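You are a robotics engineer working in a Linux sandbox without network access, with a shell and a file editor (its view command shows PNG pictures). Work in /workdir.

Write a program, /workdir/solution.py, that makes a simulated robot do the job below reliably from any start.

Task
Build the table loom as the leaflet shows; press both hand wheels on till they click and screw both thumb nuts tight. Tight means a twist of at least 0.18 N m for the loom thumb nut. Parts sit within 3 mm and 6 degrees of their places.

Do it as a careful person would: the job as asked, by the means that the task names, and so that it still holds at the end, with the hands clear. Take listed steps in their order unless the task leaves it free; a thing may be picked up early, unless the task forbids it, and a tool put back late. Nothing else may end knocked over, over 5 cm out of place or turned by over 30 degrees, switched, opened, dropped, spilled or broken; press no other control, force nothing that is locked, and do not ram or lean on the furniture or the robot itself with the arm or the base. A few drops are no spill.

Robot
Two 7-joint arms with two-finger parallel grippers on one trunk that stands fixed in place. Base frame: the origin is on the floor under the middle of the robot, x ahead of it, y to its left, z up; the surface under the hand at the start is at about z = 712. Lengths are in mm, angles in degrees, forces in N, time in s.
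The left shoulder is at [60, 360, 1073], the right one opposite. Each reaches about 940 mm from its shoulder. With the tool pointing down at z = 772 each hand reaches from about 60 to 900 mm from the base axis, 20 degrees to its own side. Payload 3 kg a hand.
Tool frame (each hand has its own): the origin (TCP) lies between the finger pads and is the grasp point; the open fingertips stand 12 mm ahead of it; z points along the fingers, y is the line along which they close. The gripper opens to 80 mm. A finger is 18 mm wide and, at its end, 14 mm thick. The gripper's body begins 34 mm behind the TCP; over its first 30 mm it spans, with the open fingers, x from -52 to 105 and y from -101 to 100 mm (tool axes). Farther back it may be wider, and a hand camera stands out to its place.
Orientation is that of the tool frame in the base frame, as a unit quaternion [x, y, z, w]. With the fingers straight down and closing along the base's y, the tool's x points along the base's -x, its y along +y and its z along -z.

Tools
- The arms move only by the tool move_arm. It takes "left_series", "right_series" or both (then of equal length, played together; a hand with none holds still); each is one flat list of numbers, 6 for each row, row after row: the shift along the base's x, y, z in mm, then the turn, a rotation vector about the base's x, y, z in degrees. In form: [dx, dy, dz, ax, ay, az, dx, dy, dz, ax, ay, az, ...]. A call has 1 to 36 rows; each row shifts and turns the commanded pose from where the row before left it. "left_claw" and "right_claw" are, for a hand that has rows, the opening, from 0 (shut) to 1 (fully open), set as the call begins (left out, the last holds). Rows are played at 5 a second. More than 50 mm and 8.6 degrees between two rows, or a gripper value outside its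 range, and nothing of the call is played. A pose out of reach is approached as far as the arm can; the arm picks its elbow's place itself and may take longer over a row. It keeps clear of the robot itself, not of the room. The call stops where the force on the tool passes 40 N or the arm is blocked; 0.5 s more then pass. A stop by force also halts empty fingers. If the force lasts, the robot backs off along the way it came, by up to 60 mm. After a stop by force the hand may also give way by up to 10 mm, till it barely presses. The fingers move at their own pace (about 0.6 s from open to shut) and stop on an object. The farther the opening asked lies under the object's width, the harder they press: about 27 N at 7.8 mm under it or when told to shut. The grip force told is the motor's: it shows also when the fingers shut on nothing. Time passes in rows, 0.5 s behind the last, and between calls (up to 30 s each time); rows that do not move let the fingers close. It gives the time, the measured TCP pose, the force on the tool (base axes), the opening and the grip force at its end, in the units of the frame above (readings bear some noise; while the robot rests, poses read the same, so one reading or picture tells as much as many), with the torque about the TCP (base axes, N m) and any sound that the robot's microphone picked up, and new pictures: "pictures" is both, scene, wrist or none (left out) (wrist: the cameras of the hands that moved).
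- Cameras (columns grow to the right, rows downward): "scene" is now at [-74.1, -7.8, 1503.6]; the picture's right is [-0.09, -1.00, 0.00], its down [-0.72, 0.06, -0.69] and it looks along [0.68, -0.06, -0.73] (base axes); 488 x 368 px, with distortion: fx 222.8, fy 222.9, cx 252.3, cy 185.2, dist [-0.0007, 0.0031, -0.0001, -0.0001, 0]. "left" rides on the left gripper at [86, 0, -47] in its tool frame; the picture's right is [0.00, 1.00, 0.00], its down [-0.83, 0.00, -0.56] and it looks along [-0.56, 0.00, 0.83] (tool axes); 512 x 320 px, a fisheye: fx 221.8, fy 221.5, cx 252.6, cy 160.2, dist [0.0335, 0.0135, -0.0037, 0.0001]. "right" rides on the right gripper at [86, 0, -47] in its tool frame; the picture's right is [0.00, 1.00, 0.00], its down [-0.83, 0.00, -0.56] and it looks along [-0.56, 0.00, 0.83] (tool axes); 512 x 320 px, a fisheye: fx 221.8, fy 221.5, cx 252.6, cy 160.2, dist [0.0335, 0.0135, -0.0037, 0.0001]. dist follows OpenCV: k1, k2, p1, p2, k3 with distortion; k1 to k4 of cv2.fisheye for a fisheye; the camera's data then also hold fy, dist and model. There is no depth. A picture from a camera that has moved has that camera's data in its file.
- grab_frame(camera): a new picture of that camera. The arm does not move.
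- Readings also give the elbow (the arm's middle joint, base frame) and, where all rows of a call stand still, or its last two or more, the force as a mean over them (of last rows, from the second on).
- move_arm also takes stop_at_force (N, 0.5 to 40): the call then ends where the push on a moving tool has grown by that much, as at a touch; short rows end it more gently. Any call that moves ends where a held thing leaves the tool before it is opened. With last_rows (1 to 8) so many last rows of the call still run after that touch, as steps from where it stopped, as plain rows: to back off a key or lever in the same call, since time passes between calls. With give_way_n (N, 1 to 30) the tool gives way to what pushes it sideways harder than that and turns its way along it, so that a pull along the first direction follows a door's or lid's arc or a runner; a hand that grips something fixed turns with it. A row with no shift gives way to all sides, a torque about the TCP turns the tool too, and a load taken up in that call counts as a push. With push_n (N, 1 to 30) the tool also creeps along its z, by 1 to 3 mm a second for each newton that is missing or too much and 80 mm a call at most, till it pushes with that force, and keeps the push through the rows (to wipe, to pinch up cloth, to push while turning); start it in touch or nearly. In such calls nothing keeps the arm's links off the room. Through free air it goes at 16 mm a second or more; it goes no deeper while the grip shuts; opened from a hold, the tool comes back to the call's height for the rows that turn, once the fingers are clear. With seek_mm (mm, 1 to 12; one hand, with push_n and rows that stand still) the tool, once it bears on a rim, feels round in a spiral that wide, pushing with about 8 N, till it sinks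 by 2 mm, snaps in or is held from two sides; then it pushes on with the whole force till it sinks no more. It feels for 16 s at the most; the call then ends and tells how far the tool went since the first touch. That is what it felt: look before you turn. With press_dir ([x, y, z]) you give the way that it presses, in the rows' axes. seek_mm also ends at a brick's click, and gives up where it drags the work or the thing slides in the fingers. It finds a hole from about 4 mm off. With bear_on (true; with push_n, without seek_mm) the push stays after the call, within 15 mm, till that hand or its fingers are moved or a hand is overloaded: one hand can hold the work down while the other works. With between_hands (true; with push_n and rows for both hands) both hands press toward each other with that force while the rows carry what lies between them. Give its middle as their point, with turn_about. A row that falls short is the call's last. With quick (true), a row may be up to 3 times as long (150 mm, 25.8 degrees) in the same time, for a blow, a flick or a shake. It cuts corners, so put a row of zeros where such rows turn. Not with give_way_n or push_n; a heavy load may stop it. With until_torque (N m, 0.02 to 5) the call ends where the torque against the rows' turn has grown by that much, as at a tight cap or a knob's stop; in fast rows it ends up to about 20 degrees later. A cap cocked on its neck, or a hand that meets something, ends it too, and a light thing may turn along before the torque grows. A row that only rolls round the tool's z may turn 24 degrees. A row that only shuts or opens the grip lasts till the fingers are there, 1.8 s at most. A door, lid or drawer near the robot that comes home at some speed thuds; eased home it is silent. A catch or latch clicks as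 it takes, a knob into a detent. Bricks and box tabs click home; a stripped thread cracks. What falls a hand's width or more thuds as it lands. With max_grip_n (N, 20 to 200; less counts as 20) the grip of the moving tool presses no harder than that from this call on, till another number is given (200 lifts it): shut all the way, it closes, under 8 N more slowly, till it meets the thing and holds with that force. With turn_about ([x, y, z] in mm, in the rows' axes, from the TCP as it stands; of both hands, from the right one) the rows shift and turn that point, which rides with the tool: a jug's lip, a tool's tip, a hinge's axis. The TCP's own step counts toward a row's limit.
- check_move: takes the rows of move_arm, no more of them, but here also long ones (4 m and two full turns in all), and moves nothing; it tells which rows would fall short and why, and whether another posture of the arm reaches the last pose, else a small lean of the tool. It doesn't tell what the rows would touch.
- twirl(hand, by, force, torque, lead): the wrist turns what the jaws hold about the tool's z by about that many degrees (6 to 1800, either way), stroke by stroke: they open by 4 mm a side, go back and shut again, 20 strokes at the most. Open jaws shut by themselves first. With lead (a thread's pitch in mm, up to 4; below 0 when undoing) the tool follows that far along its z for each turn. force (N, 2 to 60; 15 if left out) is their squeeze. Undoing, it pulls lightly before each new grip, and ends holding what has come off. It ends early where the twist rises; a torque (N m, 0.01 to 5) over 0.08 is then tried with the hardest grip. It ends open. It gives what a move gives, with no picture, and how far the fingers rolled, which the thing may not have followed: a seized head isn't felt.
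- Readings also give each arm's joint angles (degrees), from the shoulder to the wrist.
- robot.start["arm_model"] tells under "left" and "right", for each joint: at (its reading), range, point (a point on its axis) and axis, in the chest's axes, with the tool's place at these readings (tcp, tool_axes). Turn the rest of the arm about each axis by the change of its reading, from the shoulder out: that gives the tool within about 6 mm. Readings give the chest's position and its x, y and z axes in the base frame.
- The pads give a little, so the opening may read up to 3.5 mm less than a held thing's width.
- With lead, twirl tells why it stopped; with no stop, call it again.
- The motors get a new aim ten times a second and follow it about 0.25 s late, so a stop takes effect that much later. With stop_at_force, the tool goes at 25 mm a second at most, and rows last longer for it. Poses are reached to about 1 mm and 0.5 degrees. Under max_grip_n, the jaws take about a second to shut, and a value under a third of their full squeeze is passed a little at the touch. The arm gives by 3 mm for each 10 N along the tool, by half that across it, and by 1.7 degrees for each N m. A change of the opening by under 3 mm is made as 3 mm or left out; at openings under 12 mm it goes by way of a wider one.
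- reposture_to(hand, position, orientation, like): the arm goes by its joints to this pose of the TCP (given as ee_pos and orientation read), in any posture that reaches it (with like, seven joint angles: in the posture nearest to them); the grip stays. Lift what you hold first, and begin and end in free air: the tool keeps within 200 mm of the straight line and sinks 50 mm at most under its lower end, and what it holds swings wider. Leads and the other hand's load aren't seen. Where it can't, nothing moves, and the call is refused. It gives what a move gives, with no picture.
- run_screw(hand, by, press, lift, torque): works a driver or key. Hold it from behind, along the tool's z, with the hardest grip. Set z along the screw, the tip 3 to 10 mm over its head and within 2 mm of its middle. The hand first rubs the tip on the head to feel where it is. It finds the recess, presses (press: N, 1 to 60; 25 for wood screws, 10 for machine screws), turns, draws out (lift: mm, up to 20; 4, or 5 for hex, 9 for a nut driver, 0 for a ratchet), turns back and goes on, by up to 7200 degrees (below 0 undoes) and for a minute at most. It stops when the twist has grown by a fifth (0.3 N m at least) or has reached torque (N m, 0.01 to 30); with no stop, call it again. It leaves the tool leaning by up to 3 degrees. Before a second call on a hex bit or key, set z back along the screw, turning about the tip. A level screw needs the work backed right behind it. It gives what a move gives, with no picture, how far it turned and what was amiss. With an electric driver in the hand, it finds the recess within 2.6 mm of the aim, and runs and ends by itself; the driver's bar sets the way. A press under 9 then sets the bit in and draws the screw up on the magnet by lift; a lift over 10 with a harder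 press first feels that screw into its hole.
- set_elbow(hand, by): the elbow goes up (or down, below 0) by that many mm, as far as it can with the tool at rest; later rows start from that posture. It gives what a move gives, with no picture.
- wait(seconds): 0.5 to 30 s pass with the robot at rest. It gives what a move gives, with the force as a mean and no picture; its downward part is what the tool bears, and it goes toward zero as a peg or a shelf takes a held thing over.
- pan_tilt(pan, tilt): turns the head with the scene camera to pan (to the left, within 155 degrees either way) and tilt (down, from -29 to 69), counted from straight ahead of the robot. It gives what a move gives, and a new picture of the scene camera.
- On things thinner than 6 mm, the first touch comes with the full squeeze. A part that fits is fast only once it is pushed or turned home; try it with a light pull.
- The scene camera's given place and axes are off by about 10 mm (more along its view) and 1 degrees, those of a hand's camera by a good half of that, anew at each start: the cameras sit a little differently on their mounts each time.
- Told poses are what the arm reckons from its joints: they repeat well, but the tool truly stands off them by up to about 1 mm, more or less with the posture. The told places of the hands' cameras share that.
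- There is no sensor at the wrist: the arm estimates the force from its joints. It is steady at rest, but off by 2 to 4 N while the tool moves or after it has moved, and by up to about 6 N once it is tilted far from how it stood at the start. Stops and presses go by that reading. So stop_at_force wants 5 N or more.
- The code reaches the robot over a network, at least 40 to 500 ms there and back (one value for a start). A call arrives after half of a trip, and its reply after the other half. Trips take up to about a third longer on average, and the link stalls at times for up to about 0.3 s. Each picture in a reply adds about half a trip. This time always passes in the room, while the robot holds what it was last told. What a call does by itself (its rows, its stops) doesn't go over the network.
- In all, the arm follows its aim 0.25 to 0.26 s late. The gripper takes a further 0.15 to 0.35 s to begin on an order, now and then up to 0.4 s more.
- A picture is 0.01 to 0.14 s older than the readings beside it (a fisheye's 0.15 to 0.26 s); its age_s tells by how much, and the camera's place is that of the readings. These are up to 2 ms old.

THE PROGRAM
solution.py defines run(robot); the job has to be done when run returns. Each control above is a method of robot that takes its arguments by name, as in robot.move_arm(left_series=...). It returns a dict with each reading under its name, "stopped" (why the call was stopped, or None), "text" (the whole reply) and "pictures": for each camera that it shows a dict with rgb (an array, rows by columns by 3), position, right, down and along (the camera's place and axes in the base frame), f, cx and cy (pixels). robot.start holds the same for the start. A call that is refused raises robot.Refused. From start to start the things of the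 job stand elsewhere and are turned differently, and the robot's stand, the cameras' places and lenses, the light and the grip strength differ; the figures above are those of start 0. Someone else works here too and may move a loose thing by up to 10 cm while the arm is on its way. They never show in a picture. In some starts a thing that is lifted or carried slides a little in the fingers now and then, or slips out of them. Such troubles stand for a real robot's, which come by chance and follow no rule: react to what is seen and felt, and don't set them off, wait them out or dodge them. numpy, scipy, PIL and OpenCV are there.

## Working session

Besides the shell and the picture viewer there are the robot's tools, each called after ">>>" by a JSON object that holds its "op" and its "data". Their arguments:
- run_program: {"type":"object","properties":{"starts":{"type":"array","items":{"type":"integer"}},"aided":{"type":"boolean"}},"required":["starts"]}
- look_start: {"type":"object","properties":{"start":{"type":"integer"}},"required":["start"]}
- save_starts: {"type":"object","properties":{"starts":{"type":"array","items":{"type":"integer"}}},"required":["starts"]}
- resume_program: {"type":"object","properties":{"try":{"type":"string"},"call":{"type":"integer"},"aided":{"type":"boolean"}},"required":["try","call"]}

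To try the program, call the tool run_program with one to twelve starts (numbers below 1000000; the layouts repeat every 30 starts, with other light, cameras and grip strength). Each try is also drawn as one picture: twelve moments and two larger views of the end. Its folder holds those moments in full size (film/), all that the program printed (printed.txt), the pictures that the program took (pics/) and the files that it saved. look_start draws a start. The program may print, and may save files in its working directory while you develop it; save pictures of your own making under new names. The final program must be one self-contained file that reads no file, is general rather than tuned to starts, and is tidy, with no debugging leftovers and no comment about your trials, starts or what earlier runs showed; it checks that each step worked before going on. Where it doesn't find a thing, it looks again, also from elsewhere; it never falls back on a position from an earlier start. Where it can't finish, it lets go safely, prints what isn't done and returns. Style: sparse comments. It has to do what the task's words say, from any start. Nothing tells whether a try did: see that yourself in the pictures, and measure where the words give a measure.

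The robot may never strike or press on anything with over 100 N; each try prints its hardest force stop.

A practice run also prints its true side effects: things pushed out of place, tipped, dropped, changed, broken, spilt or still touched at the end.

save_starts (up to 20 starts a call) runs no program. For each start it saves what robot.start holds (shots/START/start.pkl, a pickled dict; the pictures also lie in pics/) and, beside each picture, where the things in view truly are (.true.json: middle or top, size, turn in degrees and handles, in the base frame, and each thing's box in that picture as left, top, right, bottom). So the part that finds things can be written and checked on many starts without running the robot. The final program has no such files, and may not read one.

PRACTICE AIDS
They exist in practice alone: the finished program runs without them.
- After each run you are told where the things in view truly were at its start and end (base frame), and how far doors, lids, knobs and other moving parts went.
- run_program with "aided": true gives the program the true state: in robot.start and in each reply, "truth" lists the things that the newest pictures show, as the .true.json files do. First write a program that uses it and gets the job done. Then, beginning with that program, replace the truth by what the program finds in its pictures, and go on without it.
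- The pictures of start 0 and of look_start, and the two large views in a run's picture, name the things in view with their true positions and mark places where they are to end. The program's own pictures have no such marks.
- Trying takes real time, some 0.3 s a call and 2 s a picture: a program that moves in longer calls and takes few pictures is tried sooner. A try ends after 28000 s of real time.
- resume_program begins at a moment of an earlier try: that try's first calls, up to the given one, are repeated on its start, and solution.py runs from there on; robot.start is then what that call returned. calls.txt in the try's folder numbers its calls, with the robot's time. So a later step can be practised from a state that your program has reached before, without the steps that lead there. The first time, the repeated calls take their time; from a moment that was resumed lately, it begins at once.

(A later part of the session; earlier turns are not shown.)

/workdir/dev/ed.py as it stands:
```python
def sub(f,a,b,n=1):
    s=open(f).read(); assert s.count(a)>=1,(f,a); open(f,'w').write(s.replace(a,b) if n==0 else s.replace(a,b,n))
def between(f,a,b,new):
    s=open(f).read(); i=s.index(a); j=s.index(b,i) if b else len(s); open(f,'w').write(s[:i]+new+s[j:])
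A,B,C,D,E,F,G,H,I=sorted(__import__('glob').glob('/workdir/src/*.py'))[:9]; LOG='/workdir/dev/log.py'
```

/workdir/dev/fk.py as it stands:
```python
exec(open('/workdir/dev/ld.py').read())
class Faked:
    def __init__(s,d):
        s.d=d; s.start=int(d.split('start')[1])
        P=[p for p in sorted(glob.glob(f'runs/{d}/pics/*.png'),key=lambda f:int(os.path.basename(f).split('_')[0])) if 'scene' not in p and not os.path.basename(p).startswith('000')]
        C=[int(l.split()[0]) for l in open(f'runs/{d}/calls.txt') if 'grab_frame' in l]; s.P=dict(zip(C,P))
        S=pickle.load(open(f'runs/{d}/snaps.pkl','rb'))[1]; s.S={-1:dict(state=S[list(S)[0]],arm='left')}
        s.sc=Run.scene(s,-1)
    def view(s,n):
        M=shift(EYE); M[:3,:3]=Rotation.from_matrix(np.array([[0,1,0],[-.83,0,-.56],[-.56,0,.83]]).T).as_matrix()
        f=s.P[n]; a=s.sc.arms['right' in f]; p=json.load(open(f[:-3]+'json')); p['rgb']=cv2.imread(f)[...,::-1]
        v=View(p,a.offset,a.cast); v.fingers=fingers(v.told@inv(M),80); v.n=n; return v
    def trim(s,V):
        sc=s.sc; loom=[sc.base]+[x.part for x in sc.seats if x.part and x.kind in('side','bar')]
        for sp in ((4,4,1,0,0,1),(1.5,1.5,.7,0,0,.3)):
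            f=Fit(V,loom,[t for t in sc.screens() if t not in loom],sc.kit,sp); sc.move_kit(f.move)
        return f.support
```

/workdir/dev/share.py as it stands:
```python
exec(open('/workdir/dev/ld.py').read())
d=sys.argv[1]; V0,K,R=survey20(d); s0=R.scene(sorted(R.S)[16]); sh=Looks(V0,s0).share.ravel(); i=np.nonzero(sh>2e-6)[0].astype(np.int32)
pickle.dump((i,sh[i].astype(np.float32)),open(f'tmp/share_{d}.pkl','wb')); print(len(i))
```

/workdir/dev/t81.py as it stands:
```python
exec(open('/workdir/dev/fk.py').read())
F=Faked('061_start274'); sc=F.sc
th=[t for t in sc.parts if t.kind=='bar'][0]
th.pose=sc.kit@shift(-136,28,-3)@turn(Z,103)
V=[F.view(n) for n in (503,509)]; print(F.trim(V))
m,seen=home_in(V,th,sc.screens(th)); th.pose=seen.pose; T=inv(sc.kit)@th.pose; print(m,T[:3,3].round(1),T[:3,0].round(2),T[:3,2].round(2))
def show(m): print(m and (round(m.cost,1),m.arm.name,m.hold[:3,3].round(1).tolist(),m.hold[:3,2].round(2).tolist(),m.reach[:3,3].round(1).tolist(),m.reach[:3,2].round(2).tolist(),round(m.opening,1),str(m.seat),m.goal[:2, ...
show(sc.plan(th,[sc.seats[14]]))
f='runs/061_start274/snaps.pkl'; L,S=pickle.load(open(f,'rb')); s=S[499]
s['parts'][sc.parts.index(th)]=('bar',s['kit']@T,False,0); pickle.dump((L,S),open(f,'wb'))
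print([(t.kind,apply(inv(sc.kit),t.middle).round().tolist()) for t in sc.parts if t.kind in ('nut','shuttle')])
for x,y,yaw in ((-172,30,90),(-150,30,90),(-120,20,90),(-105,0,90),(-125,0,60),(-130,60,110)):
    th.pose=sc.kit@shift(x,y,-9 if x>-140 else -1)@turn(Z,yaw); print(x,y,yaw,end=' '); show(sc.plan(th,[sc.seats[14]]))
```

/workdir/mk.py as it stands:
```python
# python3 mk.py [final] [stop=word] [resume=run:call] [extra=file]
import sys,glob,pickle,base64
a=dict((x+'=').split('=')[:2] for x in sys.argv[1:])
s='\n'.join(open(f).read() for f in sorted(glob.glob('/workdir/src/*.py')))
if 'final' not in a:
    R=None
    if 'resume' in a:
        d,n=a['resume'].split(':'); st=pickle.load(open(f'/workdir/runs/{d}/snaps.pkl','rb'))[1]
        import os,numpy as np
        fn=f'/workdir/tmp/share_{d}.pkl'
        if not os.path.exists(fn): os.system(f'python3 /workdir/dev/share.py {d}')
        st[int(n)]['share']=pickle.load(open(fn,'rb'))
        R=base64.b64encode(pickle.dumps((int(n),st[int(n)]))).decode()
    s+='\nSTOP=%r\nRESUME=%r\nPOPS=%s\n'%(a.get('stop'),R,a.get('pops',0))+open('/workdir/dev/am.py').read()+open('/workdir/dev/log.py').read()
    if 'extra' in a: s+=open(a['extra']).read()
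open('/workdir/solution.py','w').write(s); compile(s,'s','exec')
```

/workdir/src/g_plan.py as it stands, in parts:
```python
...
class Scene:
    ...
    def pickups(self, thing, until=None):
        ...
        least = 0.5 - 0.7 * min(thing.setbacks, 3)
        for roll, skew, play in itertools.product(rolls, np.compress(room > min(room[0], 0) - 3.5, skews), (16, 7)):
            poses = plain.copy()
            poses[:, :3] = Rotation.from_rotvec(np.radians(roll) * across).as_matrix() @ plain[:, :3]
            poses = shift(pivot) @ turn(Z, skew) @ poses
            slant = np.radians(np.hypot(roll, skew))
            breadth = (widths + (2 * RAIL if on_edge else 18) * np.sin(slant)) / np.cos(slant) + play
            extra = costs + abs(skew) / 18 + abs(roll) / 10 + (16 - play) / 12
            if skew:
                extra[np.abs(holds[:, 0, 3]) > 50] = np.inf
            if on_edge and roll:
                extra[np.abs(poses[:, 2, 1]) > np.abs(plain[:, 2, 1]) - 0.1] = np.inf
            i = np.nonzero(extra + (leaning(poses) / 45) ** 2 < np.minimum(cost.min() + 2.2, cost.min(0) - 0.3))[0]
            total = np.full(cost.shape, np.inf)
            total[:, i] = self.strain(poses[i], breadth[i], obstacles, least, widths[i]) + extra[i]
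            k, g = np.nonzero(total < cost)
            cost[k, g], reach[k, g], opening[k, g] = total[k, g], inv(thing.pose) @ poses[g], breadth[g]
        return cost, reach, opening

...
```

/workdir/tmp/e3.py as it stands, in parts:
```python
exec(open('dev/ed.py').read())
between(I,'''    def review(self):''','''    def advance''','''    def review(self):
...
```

```bash
cd /workdir && export OMP_NUM_THREADS=1 OPENBLAS_NUM_THREADS=1 && python3 - <<'EOF'
exec(open('dev/ed.py').read())
sub(G,'''            if skew:
                extra[np.abs(holds[:, 0, 3]) > 50] = np.inf
''','''            if roll or skew:
                extra[np.abs(holds[:, 0, 3]) > 50] = np.inf
''')
EOF
python3 dev/t81.py | tail -2; sed -n 498,501p runs/061_start274/calls.txt; python3 mk.py stop=nut resume=061_start274:499
```

```text
-125 0 60 (np.float64(10.1), 'right', [-56.5, 0.0, 12.5], [-0.0, -0.0, -1.0], [-56.5, -0.0, 12.5], [0.0, -0.0, -1.0], np.float64(51.0), 'bar', [0.0, 0.0], [-1.0, 0.0, 0.0])
-130 60 110 (np.float64(11.3), 'right', [56.5, 0.0, 12.5], [-0.0, -0.0, -1.0], [56.5, -0.0, 12.5], [0.0, -0.0, -1.0], np.float64(42.0), 'bar', [0.0, 0.0], [-1.0, 0.0, 0.0])
498 822.0 s move_arm
499 822.1 s grab_frame
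500 823.2 s move_arm
501 827.8 s move_arm
```

>>> {"op": "resume_program", "data": {"try": "061_start274", "call": 499}}

```text
start 274: the program ran to its end; ended at 855 s after 23 calls; force stops 0; side effects: none; picture: runs/062_start274/film.png
truly, at the start (base frame, mm): loom side middle [665.0, 135.0, 784.0], turned 0.0 degrees; loom side middle [665.0, 75.0, 784.0], turned 0.0 degrees; loom beam middle [727.0, -385.0, 731.0], turned -90.0 degrees; loom rod middle [735.0, -505.0, 726.0], turned -90.0 degrees; blue heddle middle [740.0, 15.0, 757.0], turned -90.0 degrees; loom beam middle [727.0, -445.0, 731.0], turned -90.0 degrees; loom rod middle [735.0, -555.0, 726.0], turned -90.0 degrees; yellow heddle middle [740.0, -40.0, 757.0], turned -90.0 degrees; bearing key middle [585.0, -76.0, 731.0], turned 11.0 degrees; bearing key middle [496.0, 48.0, 725.0], turned 82.0 degrees; bearing key middle [513.0, -62.0, 731.0], turned -116.0 degrees; bearing key middle [828.0, -134.0, 725.0], turned -92.0 degrees; loom top bar middle [543.0, -180.0, 731.0], turned 0.0 degrees; loom shuttle middle [546.0, -548.0, 726.0], turned 56.0 degrees; loom hand wheel middle [580.0, -384.0, 738.0], turned -90.0 degrees; loom thumb nut middle [834.0, -571.0, 718.0], turned 144.0 degrees
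truly, at the end (base frame, mm): loom side middle [777.0, -210.0, 788.0], turned 90.0 degrees; loom side middle [657.0, -210.0, 788.0], turned -90.0 degrees; loom beam middle [710.0, -110.0, 762.0], turned -90.0 degrees; loom rod middle [718.0, -149.0, 774.0], turned 90.0 degrees; blue heddle middle [717.0, -194.0, 791.0], turned -90.0 degrees; loom beam middle [710.0, -310.0, 762.0], turned -90.0 degrees; loom rod middle [718.0, -272.0, 774.0], turned -90.0 degrees; yellow heddle middle [717.0, -226.0, 791.0], turned -90.0 degrees; bearing key middle [657.0, -110.0, 783.0], turned -90.0 degrees; bearing key middle [657.0, -310.0, 783.0], turned 90.0 degrees; bearing key middle [777.0, -310.0, 783.0], turned -90.0 degrees; bearing key middle [777.0, -110.0, 783.0], turned -90.0 degrees; loom top bar middle [718.0, -211.0, 839.0], turned 90.0 degrees; loom shuttle middle [547.0, -548.0, 726.0], turned 56.0 degrees; loom hand wheel middle [636.0, -110.0, 762.0], turned -90.0 degrees; loom thumb nut middle [834.0, -571.0, 718.0], turned 144.0 degrees
```

```bash
cd /workdir && python3 mk.py final && cp solution.py solution_063.py && cp -r src src_063 && diff solution.py solution_061.py; awk 'length>130' solution.py | wc -l
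```

```text
1148,1150c1148
<     "bar": grasps(*[(shift(x, 0, 0), 52, SLIGHT, [3, 6, 9], [0], abs(x) / 15) for x in (0, -25, 25)],
<                   *[(shift(x, 0, 0) @ turn(Z, 90), 35, [lean], [12.5 + abs(lean) / 7], [0], 3 * SELDOM)
<                     for x in (-56.5, 56.5) for lean in SLIGHT[2:5]]),
---
>     "bar": grasps(*[(shift(x, 0, 0), 52, SLIGHT, [3, 6, 9], [0], abs(x) / 15) for x in (0, -25, 25)]),
1297c1295
<             if roll or skew:
---
>             if skew:
1416,1417c1414
<             holds, widths, _ = GRASPS["bar"]
<             return bar, 52, bar.pose @ holds[widths == 52]
---
>             return bar, 52, bar.pose @ GRASPS["bar"][0]
1636,1638c1633
<             found = [home_in(self.nearest(views, t.middle), t, scene.screens()) for t in [*guesses, *sighted]]
<             # The base's edge looks much like a rod, but only a side can reach into the base.
<             return [(mark, t) for mark, t in found if kind == "side" or t.boxes.gaps(scene.base.boxes).min() > -4]
---
>             return [home_in(self.nearest(views, t.middle), t, scene.screens()) for t in [*guesses, *sighted]]
1703c1698
< TIGHT, TWIST, PITCH, STROKE, FREE_TURNING = 0.21, 0.24, 1.0, 180, 1900
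---
> TWIST, PITCH, STROKE, FREE_TURNING = 0.24, 1.0, 180, 1900
2080,2081c2075,2076
<             seat.turned, twist, borne = seat.turned + deg, torques[-1] - arm.torque, max(torques[-2:]) - arm.torque
<             if hard and not free and borne > TIGHT and twist > (TWIST / 2 if slipped else TWIST):
---
>             seat.turned, twist = seat.turned + deg, torques[-1] - arm.torque
>             if hard and not free and twist > (TWIST / 2 if slipped else TWIST):
2083c2078
<                 return print(f"The {seat} bore {borne:.2f} N m after {seat.turned / 360:.2f} turns.")
---
>                 return print(f"The {seat} bore {max(torques[-2:]) - arm.torque:.2f} N m after {seat.turned / 360:.2f} turns.")
0
```

>>> {"op": "run_program", "data": {"starts": [284,285,286,287,288,289,290,291,292,293,294,295]}}

```text
start 284: the program ran to its end; ended at 1218 s after 665 calls; force stops 0; side effects: none; picture: runs/063_start284/film.png
truly, at the start (base frame, mm): loom side middle [665.0, 235.0, 784.0], turned 0.0 degrees; loom side middle [665.0, 175.0, 784.0], turned 0.0 degrees; loom beam middle [727.0, -284.0, 731.0], turned -90.0 degrees; loom rod middle [735.0, -404.0, 726.0], turned -90.0 degrees; blue heddle middle [740.0, 115.0, 757.0], turned -90.0 degrees; loom beam middle [727.0, -344.0, 731.0], turned -90.0 degrees; loom rod middle [735.0, -454.0, 726.0], turned -90.0 degrees; yellow heddle middle [740.0, 60.0, 757.0], turned -90.0 degrees; bearing key middle [569.0, 57.0, 731.0], turned -156.0 degrees; bearing key middle [498.0, 57.0, 725.0], turned -28.0 degrees; bearing key middle [593.0, 285.0, 725.0], turned 88.0 degrees; bearing key middle [495.0, 129.0, 725.0], turned -84.0 degrees; loom top bar middle [543.0, -80.0, 731.0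], turned 0.0 degrees; loom shuttle middle [599.0, -167.0, 726.0], turned -170.0 degrees; loom hand wheel middle [580.0, -284.0, 738.0], turned -90.0 degrees; loom thumb nut middle [516.0, -321.0, 724.0], turned -90.0 degrees
truly, at the end (base frame, mm): loom side middle [777.0, -110.0, 788.0], turned 90.0 degrees; loom side middle [657.0, -111.0, 788.0], turned -90.0 degrees; loom beam middle [711.0, -10.0, 762.0], turned -90.0 degrees; loom rod middle [717.0, -49.0, 774.0], turned 90.0 degrees; blue heddle middle [717.0, -94.0, 791.0], turned -90.0 degrees; loom beam middle [710.0, -210.0, 762.0], turned -90.0 degrees; loom rod middle [717.0, -172.0, 774.0], turned -90.0 degrees; yellow heddle middle [717.0, -126.0, 791.0], turned -90.0 degrees; bearing key middle [777.0, -10.0, 783.0], turned 90.0 degrees; bearing key middle [777.0, -210.0, 783.0], turned 90.0 degrees; bearing key middle [658.0, -11.0, 783.0], turned 90.0 degrees; bearing key middle [657.0, -210.0, 783.0], turned -90.0 degrees; loom top bar middle [716.0, -110.0, 839.0], turned 90.0 degrees; loom shuttle middle [717.0, -111.0, 847.0], turned -90.0 degrees; loom hand wheel middle [637.0, -10.0, 762.0], turned -90.0 degrees; loom thumb nut middle [777.0, -110.0, 850.0], turned -10.0 degrees
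The far nut bore 0.43 N m after 5.96 turns.
The near nut bore 0.23 N m after 5.94 turns.
The loom is built.

start 285: the program ran to its end; ended at 1287 s after 669 calls; force stops 1, the hardest at 61 N; side effects: none; picture: runs/063_start285/film.png
truly, at the start (base frame, mm): loom side middle [665.0, 235.0, 784.0], turned 0.0 degrees; loom side middle [665.0, 175.0, 784.0], turned 0.0 degrees; loom beam middle [727.0, -285.0, 731.0], turned -90.0 degrees; loom rod middle [735.0, -405.0, 726.0], turned -90.0 degrees; blue heddle middle [740.0, 115.0, 757.0], turned -90.0 degrees; loom beam middle [727.0, -345.0, 731.0], turned -90.0 degrees; loom rod middle [735.0, -455.0, 726.0], turned -90.0 degrees; yellow heddle middle [740.0, 60.0, 757.0], turned -90.0 degrees; bearing key middle [612.0, 287.0, 725.0], turned -90.0 degrees; bearing key middle [603.0, -45.0, 731.0], turned -60.0 degrees; bearing key middle [502.0, 121.0, 725.0], turned -78.0 degrees; bearing key middle [563.0, 90.0, 731.0], turned -105.0 degrees; loom top bar middle [543.0, -80.0, 731.0], turned 0.0 degrees; loom shuttle middle [511.0, -228.0, 726.0], turned -112.0 degrees; loom hand wheel middle [580.0, -284.0, 738.0], turned -90.0 degrees; loom thumb nut middle [573.0, -473.0, 724.0], turned -101.0 degrees
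truly, at the end (base frame, mm): loom side middle [776.0, -110.0, 788.0], turned 90.0 degrees; loom side middle [656.0, -109.0, 788.0], turned -90.0 degrees; loom beam middle [709.0, -9.0, 762.0], turned -90.0 degrees; loom rod middle [716.0, -48.0, 774.0], turned -90.0 degrees; blue heddle middle [717.0, -94.0, 791.0], turned -90.0 degrees; loom beam middle [709.0, -209.0, 762.0], turned -91.0 degrees; loom rod middle [715.0, -171.0, 774.0], turned -90.0 degrees; yellow heddle middle [717.0, -126.0, 791.0], turned -90.0 degrees; bearing key middle [657.0, -10.0, 783.0], turned 90.0 degrees; bearing key middle [777.0, -10.0, 783.0], turned -90.0 degrees; bearing key middle [656.0, -209.0, 783.0], turned -90.0 degrees; bearing key middle [776.0, -210.0, 783.0], turned -90.0 degrees; loom top bar middle [715.0, -110.0, 839.0], turned -90.0 degrees; loom shuttle middle [716.0, -110.0, 847.0], turned 89.0 degrees; loom hand wheel middle [636.0, -9.0, 762.0], turned -90.0 degrees; loom thumb nut middle [656.0, -109.0, 850.0], turned -123.0 degrees
The far nut bore 0.36 N m after 5.93 turns.
The near nut bore 0.48 N m after 6.00 turns.
The loom is built.

start 286: the program ran to its end; ended at 1420 s after 689 calls; force stops 0; side effects: none; picture: runs/063_start286/film.png
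truly, at the start (base frame, mm): loom side middle [665.0, 235.0, 784.0], turned 0.0 degrees; loom side middle [665.0, 175.0, 784.0], turned 0.0 degrees; loom beam middle [727.0, -285.0, 731.0], turned -90.0 degrees; loom rod middle [735.0, -405.0, 726.0], turned -90.0 degrees; blue heddle middle [740.0, 115.0, 757.0], turned -90.0 degrees; loom beam middle [727.0, -345.0, 731.0], turned -90.0 degrees; loom rod middle [735.0, -455.0, 726.0], turned -90.0 degrees; yellow heddle middle [740.0, 60.0, 757.0], turned -90.0 degrees; bearing key middle [568.0, 102.0, 731.0], turned -117.0 degrees; bearing key middle [853.0, -77.0, 721.0], turned 98.0 degrees; bearing key middle [500.0, 42.0, 725.0], turned -143.0 degrees; bearing key middle [645.0, 281.0, 725.0], turned 130.0 degrees; loom top bar middle [543.0, -80.0, 731.0], turned 0.0 degrees; loom shuttle middle [521.0, -375.0, 726.0], turned -162.0 degrees; loom hand wheel middle [580.0, -284.0, 738.0], turned -90.0 degrees; loom thumb nut middle [603.0, -489.0, 724.0], turned -96.0 degrees
truly, at the end (base frame, mm): loom side middle [777.0, -110.0, 788.0], turned 90.0 degrees; loom side middle [657.0, -109.0, 788.0], turned -90.0 degrees; loom beam middle [711.0, -10.0, 762.0], turned -90.0 degrees; loom rod middle [716.0, -48.0, 774.0], turned 90.0 degrees; blue heddle middle [718.0, -94.0, 791.0], turned -90.0 degrees; loom beam middle [710.0, -209.0, 762.0], turned -90.0 degrees; loom rod middle [716.0, -172.0, 774.0], turned -90.0 degrees; yellow heddle middle [718.0, -126.0, 791.0], turned -90.0 degrees; bearing key middle [657.0, -9.0, 783.0], turned -90.0 degrees; bearing key middle [776.0, -210.0, 783.0], turned -90.0 degrees; bearing key middle [657.0, -209.0, 783.0], turned -90.0 degrees; bearing key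 middle [777.0, -10.0, 783.0], turned 90.0 degrees; loom top bar middle [716.0, -111.0, 839.0], turned 90.0 degrees; loom shuttle middle [718.0, -111.0, 847.0], turned 90.0 degrees; loom hand wheel middle [637.0, -9.0, 762.0], turned -90.0 degrees; loom thumb nut middle [657.0, -109.0, 850.0], turned 72.0 degrees
The far nut bore 0.39 N m after 6.00 turns.
The near nut bore 0.42 N m after 6.01 turns.
The loom is built.

start 287: the program ran to its end; ended at 1162 s after 655 calls; force stops 0; side effects: none; picture: runs/063_start287/film.png
truly, at the start (base frame, mm): loom side middle [665.0, 235.0, 784.0], turned 0.0 degrees; loom side middle [665.0, 175.0, 784.0], turned 0.0 degrees; loom beam middle [727.0, -285.0, 731.0], turned -90.0 degrees; loom rod middle [735.0, -405.0, 726.0], turned -90.0 degrees; blue heddle middle [740.0, 115.0, 757.0], turned -90.0 degrees; loom beam middle [727.0, -345.0, 731.0], turned -90.0 degrees; loom rod middle [735.0, -455.0, 726.0], turned -90.0 degrees; yellow heddle middle [740.0, 60.0, 757.0], turned -90.0 degrees; bearing key middle [704.0, 284.0, 725.0], turned -134.0 degrees; bearing key middle [501.0, 175.0, 725.0], turned 29.0 degrees; bearing key middle [593.0, 30.0, 731.0], turned -10.0 degrees; bearing key middle [514.0, 133.0, 731.0], turned -101.0 degrees; loom top bar middle [543.0, -80.0, 731.0], turned 0.0 degrees; loom shuttle middle [511.0, -313.0, 726.0], turned 93.0 degrees; loom hand wheel middle [580.0, -284.0, 738.0], turned -90.0 degrees; loom thumb nut middle [582.0, -225.0, 724.0], turned -32.0 degrees
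truly, at the end (base frame, mm): loom side middle [777.0, -111.0, 788.0], turned 90.0 degrees; loom side middle [657.0, -111.0, 788.0], turned 90.0 degrees; loom beam middle [711.0, -11.0, 762.0], turned -91.0 degrees; loom rod middle [718.0, -49.0, 774.0], turned -90.0 degrees; blue heddle middle [718.0, -95.0, 791.0], turned -90.0 degrees; loom beam middle [710.0, -210.0, 762.0], turned -90.0 degrees; loom rod middle [718.0, -172.0, 774.0], turned -90.0 degrees; yellow heddle middle [718.0, -127.0, 791.0], turned -90.0 degrees; bearing key middle [777.0, -11.0, 783.0], turned 90.0 degrees; bearing key middle [658.0, -10.0, 783.0], turned 90.0 degrees; bearing key middle [777.0, -214.0, 787.0], turned -90.0 degrees; bearing key middle [657.0, -210.0, 783.0], turned -90.0 degrees; loom top bar middle [716.0, -112.0, 839.0], turned -90.0 degrees; loom shuttle middle [718.0, -111.0, 847.0], turned -90.0 degrees; loom hand wheel middle [637.0, -10.0, 762.0], turned -91.0 degrees; loom thumb nut middle [777.0, -111.0, 850.0], turned -51.0 degrees
The far nut bore 0.34 N m after 6.00 turns.
The near nut bore 0.38 N m after 5.99 turns.
The loom is built.

start 288: the program ran to its end; ended at 1204 s after 652 calls; force stops 0; side effects: none; picture: runs/063_start288/film.png
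truly, at the start (base frame, mm): loom side middle [665.0, 235.0, 784.0], turned 0.0 degrees; loom side middle [665.0, 175.0, 784.0], turned 0.0 degrees; loom beam middle [727.0, -285.0, 731.0], turned -90.0 degrees; loom rod middle [735.0, -405.0, 726.0], turned -90.0 degrees; blue heddle middle [740.0, 115.0, 757.0], turned -90.0 degrees; loom beam middle [727.0, -345.0, 731.0], turned -90.0 degrees; loom rod middle [735.0, -455.0, 726.0], turned -90.0 degrees; yellow heddle middle [740.0, 60.0, 757.0], turned -90.0 degrees; bearing key middle [578.0, 120.0, 731.0], turned -90.0 degrees; bearing key middle [635.0, 51.0, 731.0], turned 149.0 degrees; bearing key middle [512.0, 56.0, 731.0], turned 127.0 degrees; bearing key middle [550.0, 55.0, 732.0], turned -90.0 degrees; loom top bar middle [543.0, -80.0, 731.0], turned 0.0 degrees; loom shuttle middle [539.0, -210.0, 726.0], turned 130.0 degrees; loom hand wheel middle [580.0, -284.0, 738.0], turned -90.0 degrees; loom thumb nut middle [612.0, -495.0, 722.0], turned -75.0 degrees
truly, at the end (base frame, mm): loom side middle [777.0, -110.0, 788.0], turned 90.0 degrees; loom side middle [657.0, -109.0, 788.0], turned 90.0 degrees; loom beam middle [711.0, -10.0, 762.0], turned -90.0 degrees; loom rod middle [716.0, -48.0, 774.0], turned -90.0 degrees; blue heddle middle [717.0, -94.0, 791.0], turned -90.0 degrees; loom beam middle [709.0, -209.0, 762.0], turned -90.0 degrees; loom rod middle [716.0, -171.0, 774.0], turned -90.0 degrees; yellow heddle middle [717.0, -126.0, 791.0], turned -90.0 degrees; bearing key middle [657.0, -10.0, 783.0], turned -90.0 degrees; bearing key middle [777.0, -10.0, 783.0], turned 90.0 degrees; bearing key middle [657.0, -209.0, 783.0], turned 90.0 degrees; bearing key middle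 [776.0, -209.0, 783.0], turned -90.0 degrees; loom top bar middle [716.0, -110.0, 839.0], turned -90.0 degrees; loom shuttle middle [718.0, -109.0, 847.0], turned 90.0 degrees; loom hand wheel middle [637.0, -9.0, 762.0], turned -90.0 degrees; loom thumb nut middle [657.0, -109.0, 850.0], turned 82.0 degrees
The far nut bore 0.37 N m after 5.97 turns.
The near nut bore 0.33 N m after 5.97 turns.
The loom is built.

start 289: the program ran to its end; ended at 1561 s after 794 calls; force stops 0; side effects: none; picture: runs/063_start289/film.png
truly, at the start (base frame, mm): loom side middle [665.0, 235.0, 784.0], turned 0.0 degrees; loom side middle [665.0, 175.0, 784.0], turned 0.0 degrees; loom beam middle [727.0, -284.0, 731.0], turned -90.0 degrees; loom rod middle [735.0, -404.0, 726.0], turned -90.0 degrees; blue heddle middle [740.0, 115.0, 757.0], turned -90.0 degrees; loom beam middle [727.0, -344.0, 731.0], turned -90.0 degrees; loom rod middle [735.0, -454.0, 726.0], turned -90.0 degrees; yellow heddle middle [740.0, 60.0, 757.0], turned -90.0 degrees; bearing key middle [849.0, -9.0, 725.0], turned -2.0 degrees; bearing key middle [503.0, 85.0, 725.0], turned -103.0 degrees; bearing key middle [583.0, 128.0, 731.0], turned -135.0 degrees; bearing key middle [596.0, 283.0, 725.0], turned 147.0 degrees; loom top bar middle [543.0, -80.0, 731.0], turned 0.0 degrees; loom shuttle middle [514.0, -208.0, 726.0], turned -19.0 degrees; loom hand wheel middle [580.0, -284.0, 738.0], turned -90.0 degrees; loom thumb nut middle [533.0, -383.0, 724.0], turned 41.0 degrees
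truly, at the end (base frame, mm): loom side middle [777.0, -112.0, 788.0], turned 90.0 degrees; loom side middle [657.0, -111.0, 788.0], turned -90.0 degrees; loom beam middle [710.0, -11.0, 762.0], turned -90.0 degrees; loom rod middle [718.0, -49.0, 774.0], turned -90.0 degrees; blue heddle middle [718.0, -95.0, 791.0], turned 90.0 degrees; loom beam middle [710.0, -211.0, 762.0], turned -90.0 degrees; loom rod middle [718.0, -173.0, 774.0], turned -91.0 degrees; yellow heddle middle [717.0, -127.0, 791.0], turned -90.0 degrees; bearing key middle [776.0, -211.0, 783.0], turned 90.0 degrees; bearing key middle [657.0, -211.0, 783.0], turned -90.0 degrees; bearing key middle [777.0, -12.0, 783.0], turned 90.0 degrees; bearing key middle [657.0, -11.0, 783.0], turned 90.0 degrees; loom top bar middle [718.0, -111.0, 839.0], turned -90.0 degrees; loom shuttle middle [719.0, -111.0, 847.0], turned -90.0 degrees; loom hand wheel middle [636.0, -11.0, 762.0], turned -90.0 degrees; loom thumb nut middle [777.0, -112.0, 850.0], turned -157.0 degrees
Setback: lost the beam.
Setback: the key is not as last seen.
Setback: the blue heddle does not go in.
The far nut bore 0.35 N m after 6.03 turns.
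The near nut bore 0.35 N m after 5.99 turns.
The loom is built.

start 290: the program ran to its end; ended at 1421 s after 783 calls; force stops 0; side effects: none; picture: runs/063_start290/film.png
truly, at the start (base frame, mm): loom side middle [665.0, 235.0, 784.0], turned 0.0 degrees; loom side middle [665.0, 175.0, 784.0], turned 0.0 degrees; loom beam middle [727.0, -285.0, 731.0], turned -90.0 degrees; loom rod middle [735.0, -406.0, 726.0], turned -90.0 degrees; blue heddle middle [740.0, 115.0, 757.0], turned -90.0 degrees; loom beam middle [727.0, -345.0, 731.0], turned -90.0 degrees; loom rod middle [735.0, -456.0, 726.0], turned -90.0 degrees; yellow heddle middle [740.0, 60.0, 757.0], turned -90.0 degrees; bearing key middle [594.0, -127.0, 731.0], turned 71.0 degrees; bearing key middle [585.0, 101.0, 731.0], turned -15.0 degrees; bearing key middle [571.0, 18.0, 731.0], turned 1.0 degrees; bearing key middle [656.0, 291.0, 725.0], turned -106.0 degrees; loom top bar middle [543.0, -80.0, 731.0], turned 0.0 degrees; loom shuttle middle [571.0, -193.0, 726.0], turned 101.0 degrees; loom hand wheel middle [580.0, -284.0, 738.0], turned -90.0 degrees; loom thumb nut middle [526.0, -299.0, 724.0], turned -47.0 degrees
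truly, at the end (base frame, mm): loom side middle [776.0, -111.0, 788.0], turned 90.0 degrees; loom side middle [657.0, -111.0, 788.0], turned 90.0 degrees; loom beam middle [710.0, -12.0, 762.0], turned -90.0 degrees; loom rod middle [718.0, -50.0, 774.0], turned -90.0 degrees; blue heddle middle [718.0, -96.0, 791.0], turned -90.0 degrees; loom beam middle [710.0, -211.0, 762.0], turned -90.0 degrees; loom rod middle [718.0, -173.0, 774.0], turned -90.0 degrees; yellow heddle middle [717.0, -127.0, 791.0], turned -90.0 degrees; bearing key middle [776.0, -211.0, 783.0], turned 90.0 degrees; bearing key middle [776.0, -11.0, 783.0], turned 90.0 degrees; bearing key middle [657.0, -211.0, 783.0], turned 90.0 degrees; bearing key middle [657.0, -12.0, 783.0], turned 90.0 degrees; loom top bar middle [716.0, -112.0, 839.0], turned -90.0 degrees; loom shuttle middle [717.0, -111.0, 847.0], turned 90.0 degrees; loom hand wheel middle [636.0, -12.0, 762.0], turned -90.0 degrees; loom thumb nut middle [776.0, -111.0, 850.0], turned -111.0 degrees
Setback: the nut is not as last seen.
Setback: lost the nut.
The far nut bore 0.30 N m after 5.97 turns.
The near nut bore 0.29 N m after 6.01 turns.
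Setback: the key does not sit right.
The loom is built.

start 291: the program ran to its end; ended at 1310 s after 657 calls; force stops 0; side effects: none; picture: runs/063_start291/film.png
truly, at the start (base frame, mm): loom side middle [665.0, 135.0, 784.0], turned 0.0 degrees; loom side middle [665.0, 75.0, 784.0], turned 0.0 degrees; loom beam middle [727.0, -385.0, 731.0], turned -90.0 degrees; loom rod middle [735.0, -505.0, 726.0], turned -90.0 degrees; blue heddle middle [740.0, 15.0, 757.0], turned -90.0 degrees; loom beam middle [727.0, -445.0, 731.0], turned -90.0 degrees; loom rod middle [735.0, -555.0, 726.0], turned -90.0 degrees; yellow heddle middle [740.0, -40.0, 757.0], turned -90.0 degrees; bearing key middle [575.0, -3.0, 731.0], turned -159.0 degrees; bearing key middle [523.0, -58.0, 731.0], turned -141.0 degrees; bearing key middle [527.0, 27.0, 731.0], turned -173.0 degrees; bearing key middle [580.0, 38.0, 731.0], turned 89.0 degrees; loom top bar middle [543.0, -180.0, 731.0], turned 0.0 degrees; loom shuttle middle [575.0, -310.0, 726.0], turned -90.0 degrees; loom hand wheel middle [580.0, -384.0, 738.0], turned -90.0 degrees; loom thumb nut middle [540.0, -404.0, 724.0], turned 177.0 degrees
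truly, at the end (base frame, mm): loom side middle [777.0, -210.0, 789.0], turned 90.0 degrees; loom side middle [658.0, -210.0, 789.0], turned 90.0 degrees; loom beam middle [711.0, -110.0, 762.0], turned -90.0 degrees; loom rod middle [717.0, -148.0, 774.0], turned -90.0 degrees; blue heddle middle [718.0, -194.0, 792.0], turned -90.0 degrees; loom beam middle [711.0, -310.0, 762.0], turned -91.0 degrees; loom rod middle [717.0, -272.0, 774.0], turned -90.0 degrees; yellow heddle middle [718.0, -226.0, 792.0], turned -90.0 degrees; bearing key middle [659.0, -110.0, 783.0], turned 90.0 degrees; bearing key middle [776.0, -111.0, 783.0], turned 90.0 degrees; bearing key middle [777.0, -311.0, 783.0], turned -90.0 degrees; bearing key middle [658.0, -310.0, 783.0], turned -90.0 degrees; loom top bar middle [717.0, -210.0, 839.0], turned -90.0 degrees; loom shuttle middle [718.0, -210.0, 847.0], turned -90.0 degrees; loom hand wheel middle [637.0, -110.0, 762.0], turned -90.0 degrees; loom thumb nut middle [777.0, -210.0, 850.0], turned 157.0 degrees
The far nut bore 0.35 N m after 5.97 turns.
The near nut bore 0.39 N m after 5.99 turns.
The loom is built.

start 292: the program ran to its end; ended at 1344 s after 736 calls; force stops 0; side effects: none; picture: runs/063_start292/film.png
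truly, at the start (base frame, mm): loom side middle [665.0, 235.0, 784.0], turned 0.0 degrees; loom side middle [665.0, 175.0, 784.0], turned 0.0 degrees; loom beam middle [727.0, -285.0, 731.0], turned -90.0 degrees; loom rod middle [735.0, -405.0, 726.0], turned -90.0 degrees; blue heddle middle [740.0, 115.0, 757.0], turned -90.0 degrees; loom beam middle [727.0, -345.0, 731.0], turned -90.0 degrees; loom rod middle [735.0, -455.0, 726.0], turned -90.0 degrees; yellow heddle middle [740.0, 60.0, 757.0], turned -90.0 degrees; bearing key middle [514.0, 191.0, 731.0], turned 138.0 degrees; bearing key middle [511.0, 139.0, 731.0], turned -61.0 degrees; bearing key middle [606.0, -14.0, 731.0], turned -21.0 degrees; bearing key middle [630.0, 95.0, 731.0], turned -146.0 degrees; loom top bar middle [543.0, -80.0, 731.0], turned 0.0 degrees; loom shuttle middle [575.0, -210.0, 726.0], turned -90.0 degrees; loom hand wheel middle [580.0, -284.0, 738.0], turned -90.0 degrees; loom thumb nut middle [523.0, -458.0, 724.0], turned 155.0 degrees
truly, at the end (base frame, mm): loom side middle [776.0, -109.0, 788.0], turned 90.0 degrees; loom side middle [656.0, -109.0, 788.0], turned 89.0 degrees; loom beam middle [710.0, -9.0, 762.0], turned -91.0 degrees; loom rod middle [718.0, -47.0, 774.0], turned 90.0 degrees; blue heddle middle [718.0, -93.0, 791.0], turned -90.0 degrees; loom beam middle [708.0, -208.0, 762.0], turned -90.0 degrees; loom rod middle [717.0, -170.0, 774.0], turned -90.0 degrees; yellow heddle middle [717.0, -124.0, 791.0], turned -90.0 degrees; bearing key middle [657.0, -9.0, 783.0], turned 89.0 degrees; bearing key middle [655.0, -208.0, 783.0], turned -91.0 degrees; bearing key middle [775.0, -209.0, 783.0], turned -90.0 degrees; bearing key middle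 [776.0, -10.0, 783.0], turned 90.0 degrees; loom top bar middle [716.0, -109.0, 839.0], turned 90.0 degrees; loom shuttle middle [717.0, -109.0, 847.0], turned -90.0 degrees; loom hand wheel middle [636.0, -8.0, 762.0], turned -91.0 degrees; loom thumb nut middle [656.0, -109.0, 850.0], turned 125.0 degrees
Setback: lost the key.
Setback: the nut is not as last seen.
Setback: lost the nut.
The far nut bore 0.54 N m after 6.04 turns.
The near nut bore 0.34 N m after 5.97 turns.
The loom is built.

start 293: the program ran to its end; ended at 1197 s after 668 calls; force stops 0; side effects: none; picture: runs/063_start293/film.png
truly, at the start (base frame, mm): loom side middle [665.0, 185.0, 784.0], turned 0.0 degrees; loom side middle [665.0, 125.0, 784.0], turned 0.0 degrees; loom beam middle [727.0, -334.0, 731.0], turned -90.0 degrees; loom rod middle [735.0, -454.0, 726.0], turned -90.0 degrees; blue heddle middle [740.0, 65.0, 757.0], turned -90.0 degrees; loom beam middle [727.0, -394.0, 731.0], turned -90.0 degrees; loom rod middle [735.0, -504.0, 726.0], turned -90.0 degrees; yellow heddle middle [740.0, 10.0, 757.0], turned -90.0 degrees; bearing key middle [604.0, 218.0, 731.0], turned 146.0 degrees; bearing key middle [615.0, -207.0, 731.0], turned 86.0 degrees; bearing key middle [593.0, 54.0, 731.0], turned -90.0 degrees; bearing key middle [496.0, -20.0, 725.0], turned -28.0 degrees; loom top bar middle [543.0, -130.0, 731.0], turned 0.0 degrees; loom shuttle middle [575.0, -260.0, 726.0], turned -90.0 degrees; loom hand wheel middle [580.0, -334.0, 738.0], turned -90.0 degrees; loom thumb nut middle [522.0, -385.0, 724.0], turned 28.0 degrees
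truly, at the end (base frame, mm): loom side middle [776.0, -160.0, 788.0], turned 90.0 degrees; loom side middle [657.0, -160.0, 788.0], turned 90.0 degrees; loom beam middle [710.0, -60.0, 762.0], turned -90.0 degrees; loom rod middle [717.0, -98.0, 774.0], turned 90.0 degrees; blue heddle middle [717.0, -144.0, 791.0], turned -90.0 degrees; loom beam middle [709.0, -260.0, 762.0], turned -90.0 degrees; loom rod middle [717.0, -222.0, 774.0], turned -89.0 degrees; yellow heddle middle [717.0, -176.0, 791.0], turned -90.0 degrees; bearing key middle [656.0, -260.0, 783.0], turned -90.0 degrees; bearing key middle [657.0, -60.0, 783.0], turned -90.0 degrees; bearing key middle [776.0, -259.0, 783.0], turned -90.0 degrees; loom top bar middle [717.0, -159.0, 839.0], turned -90.0 degrees; loom shuttle middle [718.0, -160.0, 847.0], turned -90.0 degrees; loom hand wheel middle [636.0, -60.0, 762.0], turned -90.0 degrees; loom thumb nut middle [776.0, -160.0, 850.0], turned 4.0 degrees; loom hand wheel middle [635.0, -260.0, 762.0], turned -90.0 degrees
The far nut bore 0.29 N m after 6.00 turns.
The near nut bore 0.27 N m after 6.01 turns.
The loom is built.

start 294: the program ran to its end; ended at 1392 s after 770 calls; force stops 0; side effects: none; picture: runs/063_start294/film.png
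truly, at the start (base frame, mm): loom side middle [665.0, 235.0, 784.0], turned 0.0 degrees; loom side middle [665.0, 175.0, 784.0], turned 0.0 degrees; loom beam middle [727.0, -284.0, 731.0], turned -90.0 degrees; loom rod middle [735.0, -404.0, 726.0], turned -90.0 degrees; blue heddle middle [740.0, 115.0, 757.0], turned -90.0 degrees; loom beam middle [727.0, -344.0, 731.0], turned -90.0 degrees; loom rod middle [735.0, -454.0, 726.0], turned -90.0 degrees; yellow heddle middle [740.0, 60.0, 757.0], turned -90.0 degrees; bearing key middle [598.0, -59.0, 731.0], turned 132.0 degrees; bearing key middle [511.0, 131.0, 731.0], turned -84.0 degrees; bearing key middle [566.0, 136.0, 731.0], turned 150.0 degrees; bearing key middle [631.0, 61.0, 731.0], turned -116.0 degrees; loom top bar middle [543.0, -80.0, 731.0], turned 0.0 degrees; loom shuttle middle [575.0, -210.0, 726.0], turned -90.0 degrees; loom hand wheel middle [580.0, -284.0, 738.0], turned -90.0 degrees; loom thumb nut middle [531.0, -463.0, 724.0], turned 154.0 degrees
truly, at the end (base frame, mm): loom side middle [780.0, -109.0, 788.0], turned 90.0 degrees; loom side middle [660.0, -110.0, 788.0], turned 90.0 degrees; loom beam middle [713.0, -9.0, 762.0], turned -90.0 degrees; loom rod middle [719.0, -48.0, 774.0], turned -90.0 degrees; blue heddle middle [720.0, -93.0, 791.0], turned -90.0 degrees; loom beam middle [712.0, -209.0, 762.0], turned -90.0 degrees; loom rod middle [719.0, -171.0, 774.0], turned -89.0 degrees; yellow heddle middle [719.0, -125.0, 791.0], turned -90.0 degrees; bearing key middle [779.0, -208.0, 783.0], turned -90.0 degrees; bearing key middle [660.0, -209.0, 783.0], turned -90.0 degrees; bearing key middle [659.0, -10.0, 783.0], turned -90.0 degrees; bearing key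 middle [779.0, -9.0, 783.0], turned -90.0 degrees; loom top bar middle [719.0, -109.0, 839.0], turned -89.0 degrees; loom shuttle middle [720.0, -110.0, 847.0], turned -90.0 degrees; loom hand wheel middle [639.0, -9.0, 762.0], turned -90.0 degrees; loom thumb nut middle [660.0, -110.0, 850.0], turned 101.0 degrees
Setback: the side does not go in.
Setback: the key is not as last seen.
Setback: lost the key.
Setback: the blue heddle does not go in.
The far nut bore 0.55 N m after 5.97 turns.
The near nut bore 0.46 N m after 6.01 turns.
The loom is built.

start 295: the program ran to its end; ended at 1526 s after 752 calls; force stops 0; side effects: none; picture: runs/063_start295/film.png
truly, at the start (base frame, mm): loom side middle [665.0, 235.0, 784.0], turned 0.0 degrees; loom side middle [665.0, 175.0, 784.0], turned 0.0 degrees; loom beam middle [727.0, -285.0, 731.0], turned -90.0 degrees; loom rod middle [735.0, -405.0, 726.0], turned -90.0 degrees; blue heddle middle [740.0, 115.0, 757.0], turned -90.0 degrees; loom beam middle [727.0, -345.0, 731.0], turned -90.0 degrees; loom rod middle [735.0, -455.0, 726.0], turned -90.0 degrees; yellow heddle middle [740.0, 60.0, 757.0], turned -90.0 degrees; bearing key middle [593.0, 121.0, 731.0], turned -46.0 degrees; bearing key middle [610.0, -49.0, 731.0], turned 137.0 degrees; bearing key middle [604.0, -132.0, 731.0], turned -62.0 degrees; bearing key middle [637.0, 304.0, 725.0], turned 30.0 degrees; loom top bar middle [543.0, -80.0, 731.0], turned 0.0 degrees; loom shuttle middle [502.0, 90.0, 724.0], turned -177.0 degrees; loom hand wheel middle [580.0, -284.0, 738.0], turned -90.0 degrees; loom thumb nut middle [500.0, -392.0, 719.0], turned 33.0 degrees
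truly, at the end (base frame, mm): loom side middle [776.0, -109.0, 788.0], turned 90.0 degrees; loom side middle [655.0, -108.0, 788.0], turned 90.0 degrees; loom beam middle [708.0, -9.0, 762.0], turned -91.0 degrees; loom rod middle [717.0, -47.0, 774.0], turned -90.0 degrees; blue heddle middle [716.0, -92.0, 791.0], turned -90.0 degrees; loom beam middle [706.0, -208.0, 762.0], turned -91.0 degrees; loom rod middle [714.0, -170.0, 774.0], turned -90.0 degrees; yellow heddle middle [716.0, -124.0, 791.0], turned -90.0 degrees; bearing key middle [656.0, -8.0, 783.0], turned -90.0 degrees; bearing key middle [776.0, -10.0, 783.0], turned -90.0 degrees; bearing key middle [774.0, -209.0, 783.0], turned -90.0 degrees; bearing key middle [655.0, -208.0, 783.0], turned 89.0 degrees; loom top bar middle [716.0, -109.0, 839.0], turned -90.0 degrees; loom shuttle middle [715.0, -109.0, 847.0], turned 90.0 degrees; loom hand wheel middle [635.0, -8.0, 762.0], turned -91.0 degrees; loom thumb nut middle [655.0, -108.0, 850.0], turned 12.0 degrees
The far nut bore 0.43 N m after 5.97 turns.
The near nut bore 0.58 N m after 6.00 turns.
Setback: the key does not sit right.
The loom is built.
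```

```bash
cd /workdir && diff solution.py solution_063.py && echo same; wc -l solution.py; ls runs | tail -15; cat dev/t62.py; ls runs/063_start293 runs/063_start293/film
```

```text
same
2170 solution.py
061_start282
061_start283
062_start274
063_start284
063_start285
063_start286
063_start287
063_start288
063_start289
063_start290
063_start291
063_start292
063_start293
063_start294
063_start295
exec(open('/workdir/dev/ld.py').read())
ims=[]
for d in sorted(glob.glob(f'runs/{sys.argv[1]}_start*')):
    n=int(d.split('start')[1]); K=truekit(n)
    P=[p for p in sorted(glob.glob(d+'/pics/*.png'),key=lambda f:int(os.path.basename(f).split('_')[0])) if 'scene' not in p][-12:]
    pts=apply(K,[(-82,100,30),(-82,-100,30),(60,0,120),(-60,0,120)])
    def mk(f):
        p=json.load(open(f[:-3]+'json')); p['rgb']=cv2.imread(f)[...,::-1]; return View(p)
    def sc(v):
        u=v.project(pts); return min(u[:,0].min()-30,482-u[:,0].max(),u[:,1].min(),320-u[:,1].max())
    v=max(map(mk,P),key=sc); im=np.ascontiguousarray((255*(v.image/255.)**.75).astype(np.uint8)[::-1,::-1])
    cv2.putText(im,str(n),(5,20),0,.7,(255,255,0),2); ims.append(im)
save('tmp/v.png',tile(ims,3))
runs/063_start293:
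calls.txt
film
film.png
pics
printed.txt
solution.py

runs/063_start293/film:
00_0s.png
01_41s.png
02_102s.png
03_150s.png
04_211s.png
05_293s.png
06_373s.png
07_512s.png
08_706s.png
09_872s.png
10_1023s.png
11_1197s.png
```

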